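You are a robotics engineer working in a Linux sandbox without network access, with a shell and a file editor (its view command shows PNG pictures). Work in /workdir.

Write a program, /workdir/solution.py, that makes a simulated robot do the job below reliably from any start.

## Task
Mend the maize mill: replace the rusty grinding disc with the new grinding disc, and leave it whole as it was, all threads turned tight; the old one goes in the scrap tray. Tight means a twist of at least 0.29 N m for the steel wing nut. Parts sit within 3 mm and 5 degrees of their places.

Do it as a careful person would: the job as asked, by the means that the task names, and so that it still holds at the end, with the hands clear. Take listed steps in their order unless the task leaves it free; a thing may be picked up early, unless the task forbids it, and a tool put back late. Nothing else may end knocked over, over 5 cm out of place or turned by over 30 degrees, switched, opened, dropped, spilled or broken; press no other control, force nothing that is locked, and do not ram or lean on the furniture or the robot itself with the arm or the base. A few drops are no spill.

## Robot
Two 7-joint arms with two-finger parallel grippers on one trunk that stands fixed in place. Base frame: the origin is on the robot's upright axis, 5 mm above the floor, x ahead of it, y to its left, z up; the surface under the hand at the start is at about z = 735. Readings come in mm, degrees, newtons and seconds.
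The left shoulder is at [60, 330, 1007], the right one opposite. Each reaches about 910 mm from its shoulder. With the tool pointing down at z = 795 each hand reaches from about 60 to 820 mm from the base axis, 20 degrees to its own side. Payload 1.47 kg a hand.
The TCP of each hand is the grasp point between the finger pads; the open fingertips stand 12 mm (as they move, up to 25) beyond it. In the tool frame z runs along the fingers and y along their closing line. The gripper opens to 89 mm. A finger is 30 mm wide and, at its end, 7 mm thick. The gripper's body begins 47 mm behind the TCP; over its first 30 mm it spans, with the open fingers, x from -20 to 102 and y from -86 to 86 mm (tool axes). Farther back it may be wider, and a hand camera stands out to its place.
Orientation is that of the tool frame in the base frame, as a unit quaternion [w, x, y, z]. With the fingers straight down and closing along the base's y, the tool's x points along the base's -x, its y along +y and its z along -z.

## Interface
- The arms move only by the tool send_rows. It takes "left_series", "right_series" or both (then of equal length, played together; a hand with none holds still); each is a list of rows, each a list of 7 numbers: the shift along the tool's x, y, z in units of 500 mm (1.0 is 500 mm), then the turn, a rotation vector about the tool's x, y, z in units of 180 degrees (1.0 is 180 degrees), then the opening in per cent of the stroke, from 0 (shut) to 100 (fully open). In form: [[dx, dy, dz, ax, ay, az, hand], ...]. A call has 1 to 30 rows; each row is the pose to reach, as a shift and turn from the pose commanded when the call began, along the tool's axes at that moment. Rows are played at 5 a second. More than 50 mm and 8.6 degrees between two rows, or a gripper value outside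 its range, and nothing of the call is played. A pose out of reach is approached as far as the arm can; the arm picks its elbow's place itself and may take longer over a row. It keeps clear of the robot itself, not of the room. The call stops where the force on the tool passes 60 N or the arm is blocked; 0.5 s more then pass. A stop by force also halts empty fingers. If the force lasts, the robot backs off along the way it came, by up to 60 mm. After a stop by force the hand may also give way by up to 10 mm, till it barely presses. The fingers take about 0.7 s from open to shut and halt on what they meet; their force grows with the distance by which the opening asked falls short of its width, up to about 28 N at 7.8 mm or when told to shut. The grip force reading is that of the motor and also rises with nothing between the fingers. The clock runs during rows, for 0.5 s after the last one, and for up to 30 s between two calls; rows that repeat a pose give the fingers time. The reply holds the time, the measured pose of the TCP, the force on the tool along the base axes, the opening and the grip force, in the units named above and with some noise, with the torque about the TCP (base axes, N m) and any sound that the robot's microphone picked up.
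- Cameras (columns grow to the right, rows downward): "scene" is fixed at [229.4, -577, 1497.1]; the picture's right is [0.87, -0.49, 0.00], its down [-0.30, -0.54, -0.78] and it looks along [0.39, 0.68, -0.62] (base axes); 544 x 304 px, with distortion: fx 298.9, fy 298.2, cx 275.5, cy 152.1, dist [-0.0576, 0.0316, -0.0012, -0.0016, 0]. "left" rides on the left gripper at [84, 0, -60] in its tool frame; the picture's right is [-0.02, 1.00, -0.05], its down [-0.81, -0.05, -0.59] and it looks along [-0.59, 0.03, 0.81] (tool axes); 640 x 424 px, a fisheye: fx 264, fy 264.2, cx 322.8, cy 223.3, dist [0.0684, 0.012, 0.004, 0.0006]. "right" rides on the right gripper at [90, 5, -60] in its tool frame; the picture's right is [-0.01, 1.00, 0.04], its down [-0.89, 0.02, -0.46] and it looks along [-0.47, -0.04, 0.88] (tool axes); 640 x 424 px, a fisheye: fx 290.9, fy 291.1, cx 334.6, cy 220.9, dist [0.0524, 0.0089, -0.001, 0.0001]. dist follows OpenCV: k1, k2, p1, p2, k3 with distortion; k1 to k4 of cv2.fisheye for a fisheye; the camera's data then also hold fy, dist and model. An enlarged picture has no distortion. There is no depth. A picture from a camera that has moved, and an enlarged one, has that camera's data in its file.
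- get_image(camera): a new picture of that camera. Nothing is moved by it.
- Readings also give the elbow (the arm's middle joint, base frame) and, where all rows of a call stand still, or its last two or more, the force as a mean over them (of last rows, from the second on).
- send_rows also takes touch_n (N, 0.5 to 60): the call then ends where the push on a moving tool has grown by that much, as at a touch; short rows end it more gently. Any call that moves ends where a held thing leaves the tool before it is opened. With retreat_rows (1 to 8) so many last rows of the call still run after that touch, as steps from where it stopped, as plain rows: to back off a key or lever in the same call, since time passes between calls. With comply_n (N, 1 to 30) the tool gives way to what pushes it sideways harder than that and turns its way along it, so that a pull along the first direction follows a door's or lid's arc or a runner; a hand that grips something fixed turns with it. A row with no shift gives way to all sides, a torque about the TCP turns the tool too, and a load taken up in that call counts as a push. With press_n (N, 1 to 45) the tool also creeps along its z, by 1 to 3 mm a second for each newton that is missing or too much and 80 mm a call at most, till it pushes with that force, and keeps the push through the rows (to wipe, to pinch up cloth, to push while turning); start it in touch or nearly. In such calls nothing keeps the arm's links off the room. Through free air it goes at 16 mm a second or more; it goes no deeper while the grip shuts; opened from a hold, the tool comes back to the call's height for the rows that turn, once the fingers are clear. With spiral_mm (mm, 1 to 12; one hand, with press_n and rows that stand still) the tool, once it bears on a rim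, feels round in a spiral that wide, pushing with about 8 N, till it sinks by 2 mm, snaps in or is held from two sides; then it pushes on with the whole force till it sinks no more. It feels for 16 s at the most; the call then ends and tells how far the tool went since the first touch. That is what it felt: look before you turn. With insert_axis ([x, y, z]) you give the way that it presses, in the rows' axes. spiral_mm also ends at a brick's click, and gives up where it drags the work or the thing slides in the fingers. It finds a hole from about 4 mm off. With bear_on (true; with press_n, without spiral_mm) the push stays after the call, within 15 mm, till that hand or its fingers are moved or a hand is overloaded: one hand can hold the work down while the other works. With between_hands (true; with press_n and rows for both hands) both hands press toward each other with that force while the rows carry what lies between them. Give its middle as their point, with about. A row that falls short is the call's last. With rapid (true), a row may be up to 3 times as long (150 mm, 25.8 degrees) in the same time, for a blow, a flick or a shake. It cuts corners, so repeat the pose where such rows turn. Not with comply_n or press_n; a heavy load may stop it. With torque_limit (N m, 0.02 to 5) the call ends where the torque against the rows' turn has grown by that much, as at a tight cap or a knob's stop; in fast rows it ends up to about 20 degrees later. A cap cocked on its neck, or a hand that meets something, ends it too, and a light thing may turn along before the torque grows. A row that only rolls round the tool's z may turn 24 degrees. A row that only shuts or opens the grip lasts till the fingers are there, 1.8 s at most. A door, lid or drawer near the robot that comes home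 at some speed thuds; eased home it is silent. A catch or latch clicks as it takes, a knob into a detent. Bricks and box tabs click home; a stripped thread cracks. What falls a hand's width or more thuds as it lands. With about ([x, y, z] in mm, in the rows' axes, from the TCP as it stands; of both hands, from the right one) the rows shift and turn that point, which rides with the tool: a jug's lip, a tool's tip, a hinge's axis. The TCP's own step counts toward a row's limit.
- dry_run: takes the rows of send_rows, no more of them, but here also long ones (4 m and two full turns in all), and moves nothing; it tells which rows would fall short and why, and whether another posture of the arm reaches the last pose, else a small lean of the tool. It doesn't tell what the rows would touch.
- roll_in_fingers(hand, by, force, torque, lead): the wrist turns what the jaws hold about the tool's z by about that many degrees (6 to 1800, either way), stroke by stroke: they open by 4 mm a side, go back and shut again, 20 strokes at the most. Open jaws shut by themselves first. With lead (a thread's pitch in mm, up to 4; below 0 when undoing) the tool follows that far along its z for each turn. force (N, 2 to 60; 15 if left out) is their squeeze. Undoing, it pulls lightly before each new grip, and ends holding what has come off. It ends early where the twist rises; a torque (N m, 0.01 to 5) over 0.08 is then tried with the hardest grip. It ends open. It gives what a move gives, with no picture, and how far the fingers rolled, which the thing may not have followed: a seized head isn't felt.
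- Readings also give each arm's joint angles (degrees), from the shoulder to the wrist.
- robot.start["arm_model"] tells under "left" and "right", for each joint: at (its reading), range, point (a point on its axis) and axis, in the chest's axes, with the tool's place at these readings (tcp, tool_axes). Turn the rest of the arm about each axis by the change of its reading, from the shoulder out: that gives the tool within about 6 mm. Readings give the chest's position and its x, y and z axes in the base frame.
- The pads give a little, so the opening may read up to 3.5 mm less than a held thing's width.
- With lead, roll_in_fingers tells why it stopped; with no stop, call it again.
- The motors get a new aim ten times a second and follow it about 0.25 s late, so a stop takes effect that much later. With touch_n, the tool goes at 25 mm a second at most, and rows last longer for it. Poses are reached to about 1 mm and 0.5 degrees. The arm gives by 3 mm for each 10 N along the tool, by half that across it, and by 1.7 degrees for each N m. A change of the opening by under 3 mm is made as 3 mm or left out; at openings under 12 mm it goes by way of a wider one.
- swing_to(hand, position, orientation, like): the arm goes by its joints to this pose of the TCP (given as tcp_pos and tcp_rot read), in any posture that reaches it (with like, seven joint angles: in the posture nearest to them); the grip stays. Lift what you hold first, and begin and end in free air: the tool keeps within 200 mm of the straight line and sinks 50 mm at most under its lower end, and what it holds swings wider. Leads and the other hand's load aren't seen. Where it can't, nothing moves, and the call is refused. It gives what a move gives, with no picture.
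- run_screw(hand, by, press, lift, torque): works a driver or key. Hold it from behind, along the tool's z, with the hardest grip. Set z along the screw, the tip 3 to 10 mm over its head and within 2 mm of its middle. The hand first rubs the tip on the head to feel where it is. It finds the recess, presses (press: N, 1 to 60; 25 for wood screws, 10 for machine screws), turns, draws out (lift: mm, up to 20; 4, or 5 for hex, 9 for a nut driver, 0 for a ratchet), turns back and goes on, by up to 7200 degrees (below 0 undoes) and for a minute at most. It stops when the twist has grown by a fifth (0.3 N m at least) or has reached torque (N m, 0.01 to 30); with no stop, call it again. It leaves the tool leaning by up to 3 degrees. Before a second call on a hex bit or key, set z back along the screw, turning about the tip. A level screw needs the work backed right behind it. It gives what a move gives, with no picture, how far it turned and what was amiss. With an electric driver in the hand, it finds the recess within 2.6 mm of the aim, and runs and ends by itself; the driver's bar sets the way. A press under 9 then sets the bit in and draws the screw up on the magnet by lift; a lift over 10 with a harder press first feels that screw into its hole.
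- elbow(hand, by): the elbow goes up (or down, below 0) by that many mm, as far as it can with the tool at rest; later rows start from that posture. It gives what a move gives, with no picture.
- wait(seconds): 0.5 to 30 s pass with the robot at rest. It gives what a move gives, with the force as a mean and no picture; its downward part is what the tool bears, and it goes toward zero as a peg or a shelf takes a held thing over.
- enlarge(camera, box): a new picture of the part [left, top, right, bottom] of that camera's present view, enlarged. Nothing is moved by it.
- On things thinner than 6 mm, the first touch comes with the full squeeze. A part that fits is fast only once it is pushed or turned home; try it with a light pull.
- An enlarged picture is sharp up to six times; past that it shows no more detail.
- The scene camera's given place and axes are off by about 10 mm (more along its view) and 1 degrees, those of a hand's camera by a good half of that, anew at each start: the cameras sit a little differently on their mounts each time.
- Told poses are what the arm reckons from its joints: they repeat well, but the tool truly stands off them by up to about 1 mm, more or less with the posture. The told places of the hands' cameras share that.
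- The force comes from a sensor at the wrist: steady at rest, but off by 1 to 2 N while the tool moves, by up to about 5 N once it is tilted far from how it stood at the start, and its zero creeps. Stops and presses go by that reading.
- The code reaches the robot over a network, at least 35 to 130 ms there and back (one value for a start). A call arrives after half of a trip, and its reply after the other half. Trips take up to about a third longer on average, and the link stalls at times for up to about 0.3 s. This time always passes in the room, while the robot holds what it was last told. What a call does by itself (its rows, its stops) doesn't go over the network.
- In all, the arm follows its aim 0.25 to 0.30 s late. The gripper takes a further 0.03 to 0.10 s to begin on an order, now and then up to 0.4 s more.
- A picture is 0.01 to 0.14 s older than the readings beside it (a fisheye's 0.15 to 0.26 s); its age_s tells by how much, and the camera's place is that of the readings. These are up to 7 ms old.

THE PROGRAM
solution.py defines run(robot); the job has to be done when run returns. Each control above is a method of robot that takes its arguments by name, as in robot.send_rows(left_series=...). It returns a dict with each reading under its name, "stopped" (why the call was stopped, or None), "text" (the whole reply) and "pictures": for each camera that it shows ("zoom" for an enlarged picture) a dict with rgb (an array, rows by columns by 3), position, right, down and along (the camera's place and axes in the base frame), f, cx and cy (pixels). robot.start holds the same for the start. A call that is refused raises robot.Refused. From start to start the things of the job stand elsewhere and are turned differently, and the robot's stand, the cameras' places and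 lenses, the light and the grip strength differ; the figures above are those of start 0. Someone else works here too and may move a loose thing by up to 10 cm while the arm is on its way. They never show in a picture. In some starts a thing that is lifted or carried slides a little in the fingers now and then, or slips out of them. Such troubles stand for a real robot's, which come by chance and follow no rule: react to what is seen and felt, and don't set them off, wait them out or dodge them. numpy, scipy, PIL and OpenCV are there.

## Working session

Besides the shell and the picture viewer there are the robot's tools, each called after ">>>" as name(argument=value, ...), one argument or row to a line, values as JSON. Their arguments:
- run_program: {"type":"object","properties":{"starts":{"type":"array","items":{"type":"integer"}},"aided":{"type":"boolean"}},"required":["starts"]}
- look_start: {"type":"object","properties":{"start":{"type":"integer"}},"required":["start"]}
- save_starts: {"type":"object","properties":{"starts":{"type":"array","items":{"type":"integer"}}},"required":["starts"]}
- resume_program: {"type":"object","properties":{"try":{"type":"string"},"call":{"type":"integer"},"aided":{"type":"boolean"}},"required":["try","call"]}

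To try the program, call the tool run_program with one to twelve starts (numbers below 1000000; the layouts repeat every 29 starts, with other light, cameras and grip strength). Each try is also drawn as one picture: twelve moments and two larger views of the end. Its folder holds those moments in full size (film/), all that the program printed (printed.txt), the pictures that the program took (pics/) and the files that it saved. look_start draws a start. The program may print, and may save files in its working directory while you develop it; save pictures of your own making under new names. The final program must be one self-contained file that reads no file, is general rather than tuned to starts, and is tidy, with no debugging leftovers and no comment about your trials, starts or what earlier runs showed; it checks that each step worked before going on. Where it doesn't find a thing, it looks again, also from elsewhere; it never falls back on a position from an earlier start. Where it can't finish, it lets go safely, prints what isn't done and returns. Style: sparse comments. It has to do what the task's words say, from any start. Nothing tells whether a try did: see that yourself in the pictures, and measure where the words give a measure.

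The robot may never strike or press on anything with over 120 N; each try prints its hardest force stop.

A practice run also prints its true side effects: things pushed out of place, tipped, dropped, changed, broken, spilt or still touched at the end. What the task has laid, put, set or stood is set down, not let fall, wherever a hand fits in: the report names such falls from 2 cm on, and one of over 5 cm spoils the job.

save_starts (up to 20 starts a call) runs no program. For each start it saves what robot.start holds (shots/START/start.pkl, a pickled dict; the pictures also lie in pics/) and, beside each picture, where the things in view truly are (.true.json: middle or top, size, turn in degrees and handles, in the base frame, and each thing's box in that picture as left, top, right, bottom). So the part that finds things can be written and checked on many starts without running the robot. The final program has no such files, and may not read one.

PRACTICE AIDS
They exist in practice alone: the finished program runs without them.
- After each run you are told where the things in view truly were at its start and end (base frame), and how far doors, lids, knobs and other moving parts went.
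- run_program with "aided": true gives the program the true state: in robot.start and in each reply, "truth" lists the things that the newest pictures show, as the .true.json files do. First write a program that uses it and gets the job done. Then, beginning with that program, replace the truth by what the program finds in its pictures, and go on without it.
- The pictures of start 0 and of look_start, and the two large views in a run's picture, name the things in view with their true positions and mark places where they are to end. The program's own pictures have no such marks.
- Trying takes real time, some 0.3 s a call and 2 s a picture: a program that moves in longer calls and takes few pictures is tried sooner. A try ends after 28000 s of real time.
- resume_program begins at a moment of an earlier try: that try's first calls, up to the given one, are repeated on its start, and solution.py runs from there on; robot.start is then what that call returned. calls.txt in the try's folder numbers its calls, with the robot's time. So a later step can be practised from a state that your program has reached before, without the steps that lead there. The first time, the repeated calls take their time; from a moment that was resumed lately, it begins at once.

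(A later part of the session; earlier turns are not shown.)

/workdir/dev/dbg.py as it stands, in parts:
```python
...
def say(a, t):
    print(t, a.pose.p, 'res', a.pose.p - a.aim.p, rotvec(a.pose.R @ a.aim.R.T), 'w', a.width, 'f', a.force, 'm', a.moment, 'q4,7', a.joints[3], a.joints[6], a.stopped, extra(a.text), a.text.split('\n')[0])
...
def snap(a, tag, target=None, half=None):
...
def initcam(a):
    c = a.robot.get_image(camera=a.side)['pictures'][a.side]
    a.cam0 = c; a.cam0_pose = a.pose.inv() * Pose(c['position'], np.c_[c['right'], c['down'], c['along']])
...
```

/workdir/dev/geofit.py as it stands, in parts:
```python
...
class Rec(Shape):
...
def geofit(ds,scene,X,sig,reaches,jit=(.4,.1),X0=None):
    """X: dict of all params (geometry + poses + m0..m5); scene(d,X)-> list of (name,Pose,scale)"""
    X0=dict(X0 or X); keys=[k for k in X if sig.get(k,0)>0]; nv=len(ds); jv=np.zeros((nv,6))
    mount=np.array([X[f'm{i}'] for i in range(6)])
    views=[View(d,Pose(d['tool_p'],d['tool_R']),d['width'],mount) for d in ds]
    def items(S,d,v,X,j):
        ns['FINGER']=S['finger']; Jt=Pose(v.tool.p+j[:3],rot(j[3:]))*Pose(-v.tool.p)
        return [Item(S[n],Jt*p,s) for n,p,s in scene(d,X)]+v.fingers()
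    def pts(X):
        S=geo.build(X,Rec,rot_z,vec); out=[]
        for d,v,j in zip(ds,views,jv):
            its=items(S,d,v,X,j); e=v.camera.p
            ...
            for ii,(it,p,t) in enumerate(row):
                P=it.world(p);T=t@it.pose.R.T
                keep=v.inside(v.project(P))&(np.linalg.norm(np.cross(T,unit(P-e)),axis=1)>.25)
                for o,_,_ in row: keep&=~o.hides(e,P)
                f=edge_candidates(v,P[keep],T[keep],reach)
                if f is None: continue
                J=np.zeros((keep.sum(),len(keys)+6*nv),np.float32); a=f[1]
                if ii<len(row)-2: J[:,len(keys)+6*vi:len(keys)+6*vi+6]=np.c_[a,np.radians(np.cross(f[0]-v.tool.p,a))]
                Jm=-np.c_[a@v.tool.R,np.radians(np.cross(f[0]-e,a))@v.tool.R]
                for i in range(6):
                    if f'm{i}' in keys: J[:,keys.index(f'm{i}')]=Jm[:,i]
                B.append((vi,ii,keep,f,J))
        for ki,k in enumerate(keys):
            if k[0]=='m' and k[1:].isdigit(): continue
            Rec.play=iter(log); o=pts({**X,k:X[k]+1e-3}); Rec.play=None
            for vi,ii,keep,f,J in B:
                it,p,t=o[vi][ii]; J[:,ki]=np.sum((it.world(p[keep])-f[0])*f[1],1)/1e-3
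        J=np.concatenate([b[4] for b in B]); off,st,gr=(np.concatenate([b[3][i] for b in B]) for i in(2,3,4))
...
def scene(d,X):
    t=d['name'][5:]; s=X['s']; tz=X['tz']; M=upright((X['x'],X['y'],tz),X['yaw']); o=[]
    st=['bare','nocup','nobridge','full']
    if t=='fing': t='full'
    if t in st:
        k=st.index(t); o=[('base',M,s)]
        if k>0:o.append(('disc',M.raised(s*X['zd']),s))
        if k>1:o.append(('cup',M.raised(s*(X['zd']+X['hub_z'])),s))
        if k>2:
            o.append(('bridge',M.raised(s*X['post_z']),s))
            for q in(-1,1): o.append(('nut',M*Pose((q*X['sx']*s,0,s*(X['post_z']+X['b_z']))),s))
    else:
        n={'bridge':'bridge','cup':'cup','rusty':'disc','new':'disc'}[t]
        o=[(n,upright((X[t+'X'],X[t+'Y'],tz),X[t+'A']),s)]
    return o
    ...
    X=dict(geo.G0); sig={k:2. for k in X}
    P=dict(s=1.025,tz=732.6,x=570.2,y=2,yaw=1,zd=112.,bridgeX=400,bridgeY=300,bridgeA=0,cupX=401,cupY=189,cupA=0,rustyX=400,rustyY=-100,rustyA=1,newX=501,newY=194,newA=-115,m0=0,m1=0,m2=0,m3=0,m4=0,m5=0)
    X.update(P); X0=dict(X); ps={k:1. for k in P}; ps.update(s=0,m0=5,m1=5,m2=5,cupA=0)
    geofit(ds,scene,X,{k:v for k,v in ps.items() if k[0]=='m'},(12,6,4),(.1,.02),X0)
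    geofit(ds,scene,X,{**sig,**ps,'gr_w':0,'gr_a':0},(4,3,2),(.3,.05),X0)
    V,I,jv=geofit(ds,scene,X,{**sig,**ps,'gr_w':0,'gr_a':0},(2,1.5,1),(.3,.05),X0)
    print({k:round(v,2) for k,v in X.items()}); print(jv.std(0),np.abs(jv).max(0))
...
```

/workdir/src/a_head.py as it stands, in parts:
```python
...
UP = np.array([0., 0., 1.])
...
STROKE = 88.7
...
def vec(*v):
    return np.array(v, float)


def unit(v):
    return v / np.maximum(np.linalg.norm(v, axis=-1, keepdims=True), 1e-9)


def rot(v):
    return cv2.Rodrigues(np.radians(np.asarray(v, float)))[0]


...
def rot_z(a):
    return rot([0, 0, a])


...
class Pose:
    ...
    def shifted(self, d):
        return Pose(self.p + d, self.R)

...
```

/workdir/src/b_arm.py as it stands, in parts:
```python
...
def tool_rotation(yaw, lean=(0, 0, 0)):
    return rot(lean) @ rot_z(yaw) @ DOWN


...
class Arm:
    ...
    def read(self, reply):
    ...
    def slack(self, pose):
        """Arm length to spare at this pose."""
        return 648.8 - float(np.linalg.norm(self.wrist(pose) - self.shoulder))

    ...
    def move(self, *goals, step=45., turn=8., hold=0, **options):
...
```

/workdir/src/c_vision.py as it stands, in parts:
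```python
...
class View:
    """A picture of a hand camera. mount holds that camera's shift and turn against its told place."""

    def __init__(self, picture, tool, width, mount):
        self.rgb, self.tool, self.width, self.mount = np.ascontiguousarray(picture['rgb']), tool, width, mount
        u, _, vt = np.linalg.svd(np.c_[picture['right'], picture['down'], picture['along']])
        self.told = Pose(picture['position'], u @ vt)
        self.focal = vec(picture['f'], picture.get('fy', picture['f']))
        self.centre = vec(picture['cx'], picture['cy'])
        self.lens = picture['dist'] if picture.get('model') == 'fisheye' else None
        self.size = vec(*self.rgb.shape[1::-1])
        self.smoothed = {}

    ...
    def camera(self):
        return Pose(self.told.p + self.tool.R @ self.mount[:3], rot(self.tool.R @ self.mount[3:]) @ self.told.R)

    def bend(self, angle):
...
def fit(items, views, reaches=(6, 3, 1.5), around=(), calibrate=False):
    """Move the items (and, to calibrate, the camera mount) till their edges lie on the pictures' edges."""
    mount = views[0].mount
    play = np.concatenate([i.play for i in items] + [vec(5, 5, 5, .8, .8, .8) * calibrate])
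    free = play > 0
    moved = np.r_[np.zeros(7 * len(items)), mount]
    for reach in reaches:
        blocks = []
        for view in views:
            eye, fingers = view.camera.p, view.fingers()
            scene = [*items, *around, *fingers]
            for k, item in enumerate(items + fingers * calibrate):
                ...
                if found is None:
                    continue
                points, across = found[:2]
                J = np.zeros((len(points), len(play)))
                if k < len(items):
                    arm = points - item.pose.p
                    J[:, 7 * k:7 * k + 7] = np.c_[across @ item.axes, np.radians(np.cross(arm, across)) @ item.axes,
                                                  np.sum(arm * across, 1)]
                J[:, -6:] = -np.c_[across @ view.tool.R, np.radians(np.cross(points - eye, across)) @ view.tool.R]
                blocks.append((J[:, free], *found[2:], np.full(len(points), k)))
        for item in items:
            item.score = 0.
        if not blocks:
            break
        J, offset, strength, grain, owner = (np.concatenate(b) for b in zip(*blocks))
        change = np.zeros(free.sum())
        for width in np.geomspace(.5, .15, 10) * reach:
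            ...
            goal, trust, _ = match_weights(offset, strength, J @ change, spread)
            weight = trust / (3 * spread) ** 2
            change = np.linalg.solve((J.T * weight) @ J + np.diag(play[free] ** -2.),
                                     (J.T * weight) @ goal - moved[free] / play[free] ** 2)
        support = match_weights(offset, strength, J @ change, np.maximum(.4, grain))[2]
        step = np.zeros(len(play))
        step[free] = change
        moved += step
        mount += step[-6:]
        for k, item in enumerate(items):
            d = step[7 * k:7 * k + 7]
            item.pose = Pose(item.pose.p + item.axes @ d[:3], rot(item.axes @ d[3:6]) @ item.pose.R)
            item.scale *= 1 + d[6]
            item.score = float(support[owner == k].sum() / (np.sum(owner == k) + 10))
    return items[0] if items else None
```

View /workdir/dev/s.jpg

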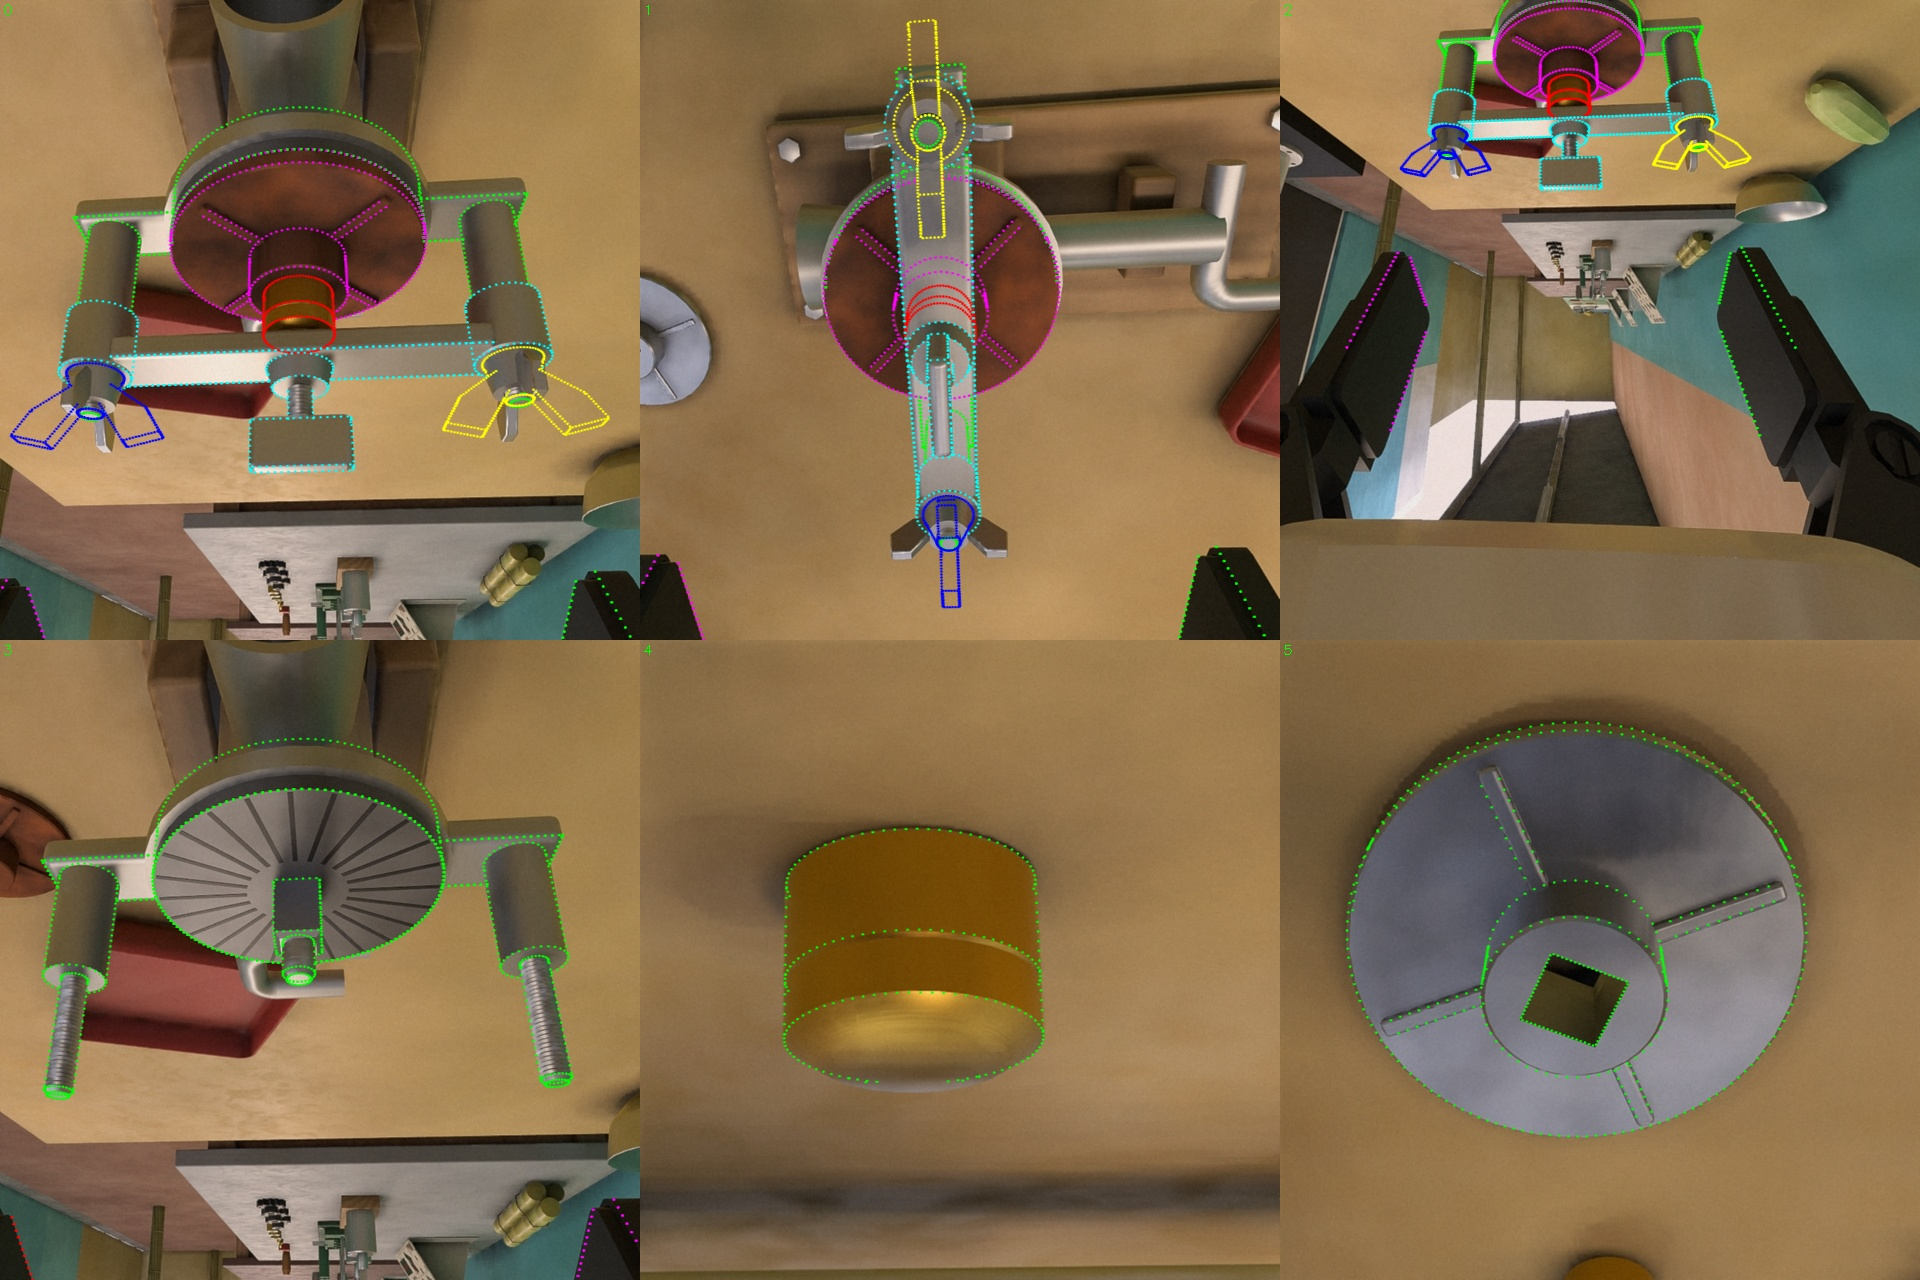

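```bash
cd /workdir; python3 - <<'E'
import re
p='src/c_vision.py'; s=open(p).read()
s=s.replace('''mount holds that camera's shift and turn against its told place."""''','''mount holds its errors of place, direction and focal length."""''')
s=s.replace("self.focal = vec(picture['f']","self.told_focal = vec(picture['f']")
s=s.replace('''rot(self.tool.R @ self.mount[3:]) @ self.told.R)
''','''rot(self.tool.R @ self.mount[3:6]) @ self.told.R)

    @property
    def focal(self):
        return self.told_focal * (1 + self.mount[6])

    def mount_effect(self, points, across):
        """How far points seem to move along a direction for a change of each mount term."""
        rays, axis = points - self.camera.p, self.camera.R[:, 2]
        return -np.c_[across @ self.tool.R, np.radians(np.cross(rays, across)) @ self.tool.R,
                      (rays @ axis) * (across @ axis)]
''')
s=s.replace("vec(5, 5, 5, .8, .8, .8) * calibrate","vec(5, 5, 5, .8, .8, .8, .02) * calibrate")
s=s.replace("J[:, -6:] = -np.c_[across @ view.tool.R, np.radians(np.cross(points - eye, across)) @ view.tool.R]","J[:, -7:] = view.mount_effect(points, across)")
s=s.replace("mount += step[-6:]","mount += step[-7:]")
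open(p,'w').write(s)
p='dev/geofit.py'; s=open(p).read()
s=s.replace("for i in range(6)]","for i in range(7)]").replace("for i in range(6):","for i in range(7):")
s=s.replace("Jm=-np.c_[a@v.tool.R,np.radians(np.cross(f[0]-e,a))@v.tool.R]","Jm=v.mount_effect(f[0],a)")
s=s.replace("s*(X['post_z']+X['b_z']))),s)","s*(X['post_z']+X['b_z'])),rot_z(90)),s)")
s=s.replace("m0=0,m1=0,m2=0,m3=0,m4=0,m5=0)","m0=1.84,m1=3.13,m2=-1.2,m3=0,m4=-.08,m5=-.5,m6=-.011)").replace("cupA=0)\n    geofit","cupA=0,m6=.02)\n    geofit")
s=s.replace("tz=732.6,x=570.2,y=2,yaw=1,","tz=733.1,x=569.8,y=1.8,yaw=.5,").replace("bridgeA=0","bridgeA=-.5")
s=s.replace("{k:v for k,v in ps.items() if k[0]=='m'},(12,6,4),(.1,.02)","ps,(4,2),(.3,.05)").replace("(4,3,2),(.3,.05)","(2,1.5,1.5),(.3,.05)").replace("(2,1.5,1),(.3","(1.2,1,1),(.3")
open(p,'w').write(s)
p='dev/geo.py'; s=open(p).read()
for k,v in dict(f_hw=16.,f_t=7.,f_y=0.,f_z=1.,fd_z0=106.,fl_r=48.,fl_z0=96.,ear_y=12.,ear_z0=96.5,ear_z1=105.5,post_r=9.3,post_z=140.,sq_z=130.,pin_z=141.,pin_zt=143.,pin_r=4.8,hub_z0=6.3,hole=7.5,rib_z=8.,c_z=15.6,c_zt=18.,c_g=9.8,b_z=22.,b_hole=4.5,bar_y=10.8,bar_z0=14.5,bar_z1=21.3,col_r1=9.,h_x=15.6,h_y=2.8,h_z0=40.,h_z1=56.5).items():
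    s=re.sub(r'\b'+k+r'=[-0-9.]+',f'{k}={v}',s,1)
open(p,'w').write(s)
E
cd dev; time python3 geofit.py
```

```text
4 43351 score 0.6319770890801776
2 43139 score 0.6461272521267661
2 43145 score 0.7082834214544717
1.5 43056 score 0.7241827973770155
1.5 43036 score 0.7255489089303596
1.2 43365 score 0.7231515297230839
1 43237 score 0.7260738703670387
1 43258 score 0.7259564277854248
{'f_hw': 17.05, 'f_t': 5.56, 'f_len': 37.0, 'f_y': 0.71, 'f_z': 1.89, 'fd_r': 44.29, 'fd_z0': 107.57, 'fd_z1': 112.31, 'fl_r': 47.29, 'fl_z0': 100.7, 'ear_x': 78.13, 'ear_y': 11.25, 'ear_z0': 96.89, 'ear_z1': 104.37, 'sx': 67.06, 'post_r': 9.14, 'post_z': 140.29, 'stud_r': 3.89, 'stud_z': 175.27, 'stud_rt': 2.94, 'stud_zt': 176.59, 'sq': 6.94, 'sq_z': 130.44, 'pin_r': 5.41, 'pin_z': 139.6, 'pin_rt': 3.56, 'pin_zt': 143.0, 'gr_w': 0.6, 'gr_a': 0.0, 'd_r': 44.28, 'd_z': 4.98, 'hub_r': 16.77, 'hub_z0': 6.38, 'hub_z': 21.64, 'hole': 7.39, 'rib_w': 1.7, 'rib_z': 7.75, 'rib_r': 41.0, 'c_r': 11.74, 'c_z': 15.58, 'c_rt': 6.62, 'c_zt': 19.0, 'c_g': 9.79, 'b_r': 11.63, 'b_z': 22.0, 'b_hole': 4.47, 'bar_y': 10.68, 'bar_z0': 13.95, 'bar_z1': 20.55, 'col_r0': 10.78, 'col_r1': 8.87, 'col_z': 28.88, 'scr_r': 3.86, 'h_x': 15.39, 'h_y': 2.86, 'h_z0': 40.26, 'h_z1': 55.55, 'n_r0': 9.39, 'n_r1': 7.43, 'n_z': 10.77, 'n_hole': 4.35, 'w_t': 1.79, 'w0r': 9.57, 'w0z': -0.05, 'w1r': 20.34, 'w1z': 10.62, 'w2r': 19.58, 'w2z': 19.19, 'w3r': 12.88, 'w3z': 19.32, 'w4r': 6.81, 'w4z': 10.22, 's': 1.02, 'tz': 733.06, 'x': 569.77, 'y': 1.76, 'yaw': 0.51, 'zd': 112.45, 'bridgeX': 400.21, 'bridgeY': 300.1, 'bridgeA': -0.39, 'cupX': 400.6, 'cupY': 188.68, 'cupA': 0, 'rustyX': 399.55, 'rustyY': -100.67, 'rustyA': 0.6, 'newX': 500.84, 'newY': 194.52, 'newA': -114.93, 'm0': 1.68, 'm1': 2.97, 'm2': -1.25, 'm3': 0.03, 'm4': -0.01, 'm5':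 -0.58, 'm6': 0.0}
[0.17 0.19 0.24 0.02 0.02 0.02] [0.42 0.62 0.8  0.04 0.07 0.04]<stdin>:32: DeprecationWarning: 'count' is passed as positional argument

real	0m29.131s
user	0m35.069s
sys	0m1.967s
```

View /workdir/dev/s.jpg

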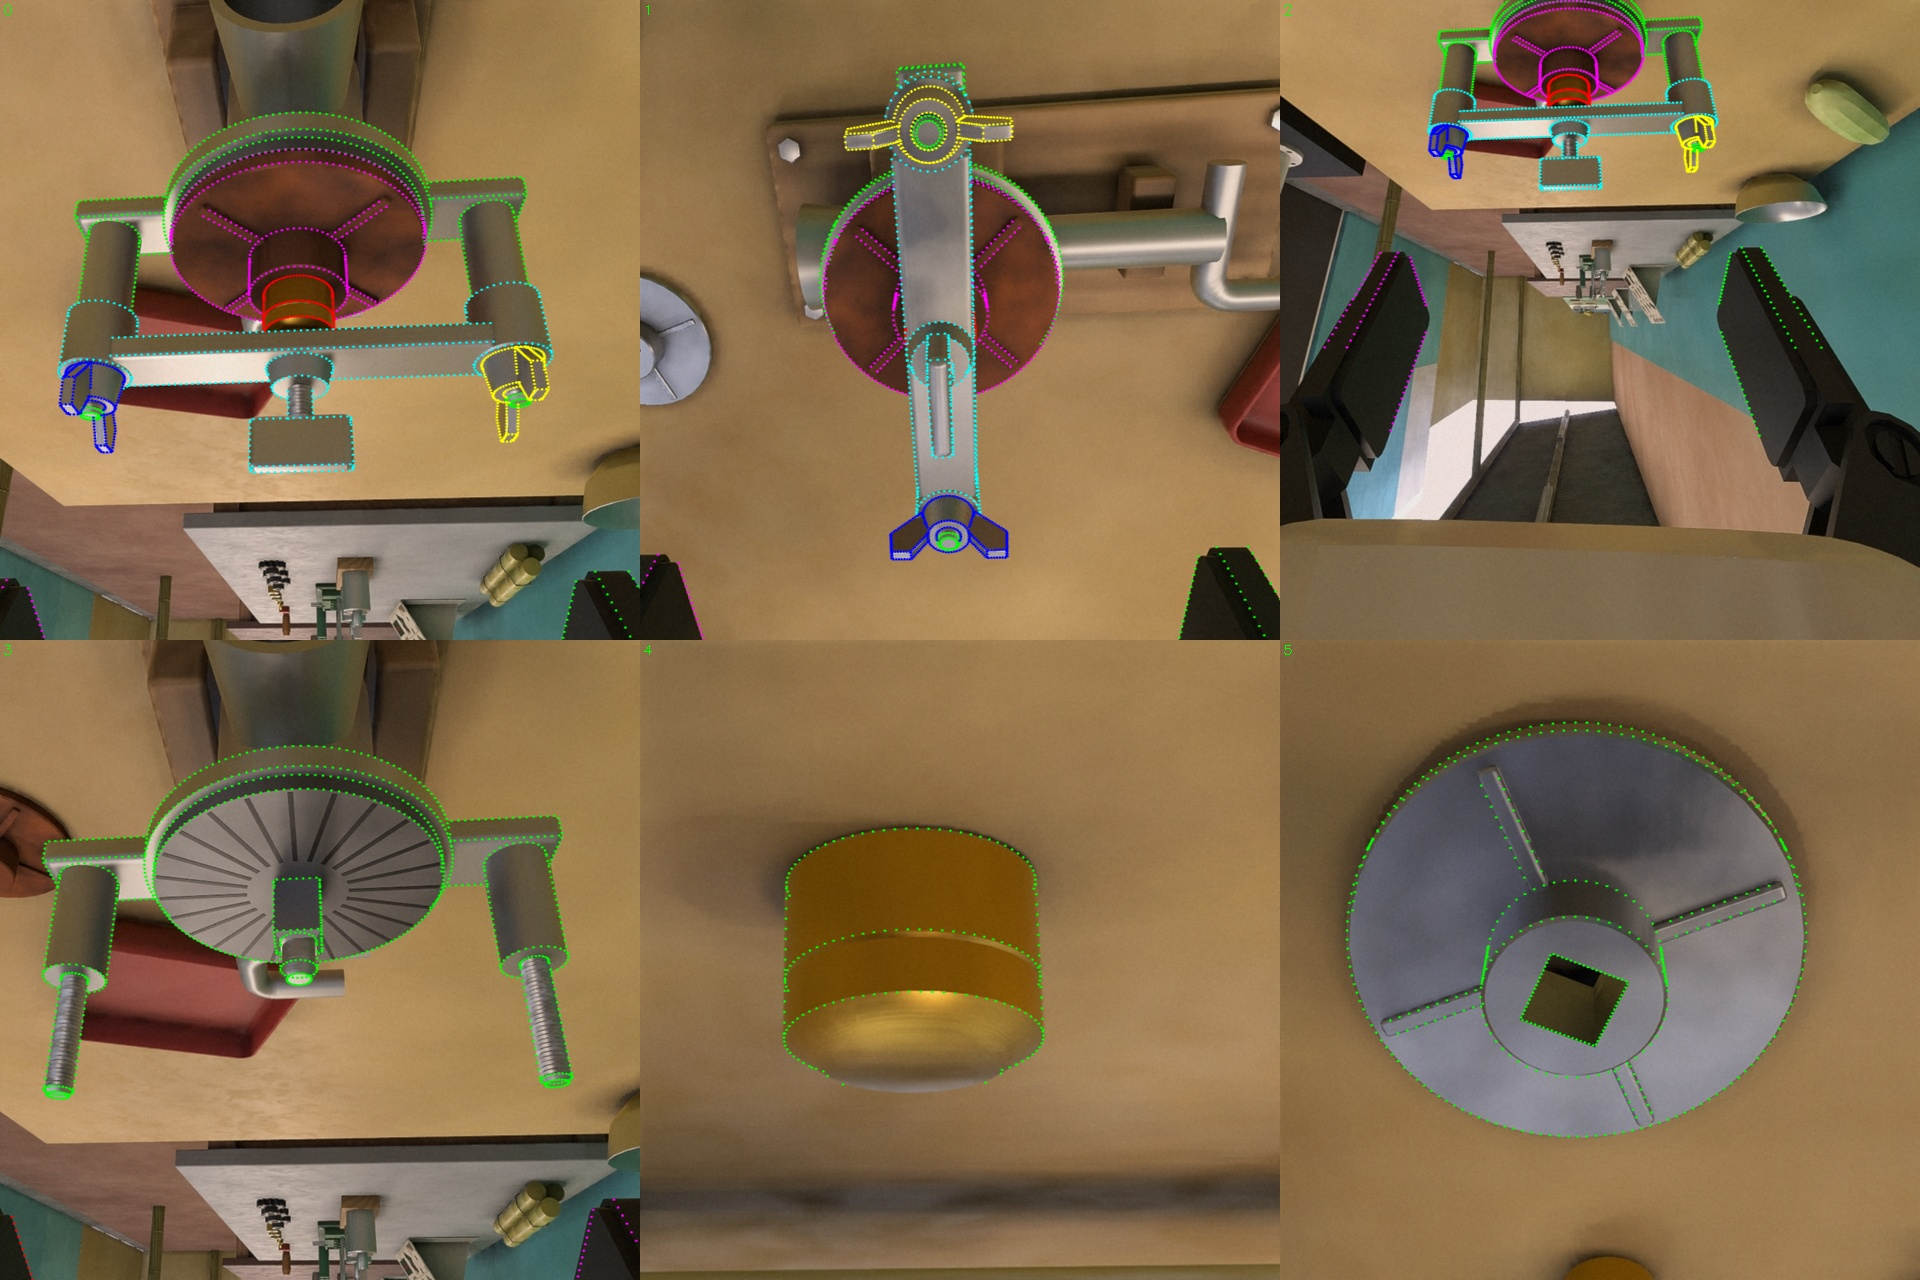

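```bash
cd /workdir; cat src/a_head.py src/b_arm.py dev/dbg.py > solution.py; cat >> solution.py <<'E'

def run(robot):
    L = Arm(robot, 'left'); R = Arm(robot, 'right'); initcam(L); initcam(R)
    pickle.dump(robot.start['truth'], open('truth.pkl', 'wb'))
    def P(p, y, lean=(0, 0, 0)): return Pose(p, tool_rotation(y, lean))
    def go(a, p):
        a.move(p, hold=1)
        if a.stopped or a.short: say(a, 'trouble')
    snap(L, 'survey'); snap(R, 'survey')
    for a, p, y in ((R, (560, -230, 1130), -30), (R, (560, -260, 1130), -270), (R, (400, -400, 1130), -160), (L, (560, 380, 1130), 30), (L, (580, 330, 1130), 270), (L, (540, 120, 1130), 180)):
        go(a, P(p, y)); snap(a, 'survey')
    C = vec(*[t['centre'] for t in robot.start['truth'] if 'bridge' in t['name']][0]) - 15 * UP
    for y, d, lean in ((5, (-40, 0, 130), 0), (90, (-30, 40, 130), 0), (180, (-40, 0, 115), 0), (270, (-10, 10, 130), 0), (270, (0, 70, 105), -30)):
        p = P(C + d, y, (lean, 0, 0))
        while L.slack(p) < 12: p = p.shifted(4 * unit((L.shoulder - p.p) * [1, 1, 0]))
        go(L, p); snap(L, 'full', C, 105)
        if y in (5, 180) or lean: snap(L, 'near')
    go(L, P((430, 200, 1100), 170))
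    for w in (10, 45, STROKE):
        L.move(w, hold=1); snap(L, 'fing', L.pose([0, 0, 10]), w / 2 + 28)
    snap(R, 'fing', R.pose([0, 0, 10]), 72)
    print(L.joints, L.elbow)
    L.read(robot.elbow(hand='left', by=150)); say(L, 'elbow'); print(L.joints, L.elbow)
    if abs(C[1] - 82) < 1:
        go(L, P((430, 100, 1050), 180)); go(R, P((430, -260, 1200), -270, (55, 0, 0)))
        snap(R, 'hand', vec(430, 100, 1180), 200); print(L.pose.p)
        go(L, P((430, 100, 1050), 90)); snap(R, 'hand', vec(430, 100, 1180), 200)
        L.move(40, hold=1); snap(R, 'hand', vec(430, 100, 1180), 200)
E
```

```text
(no output)
```

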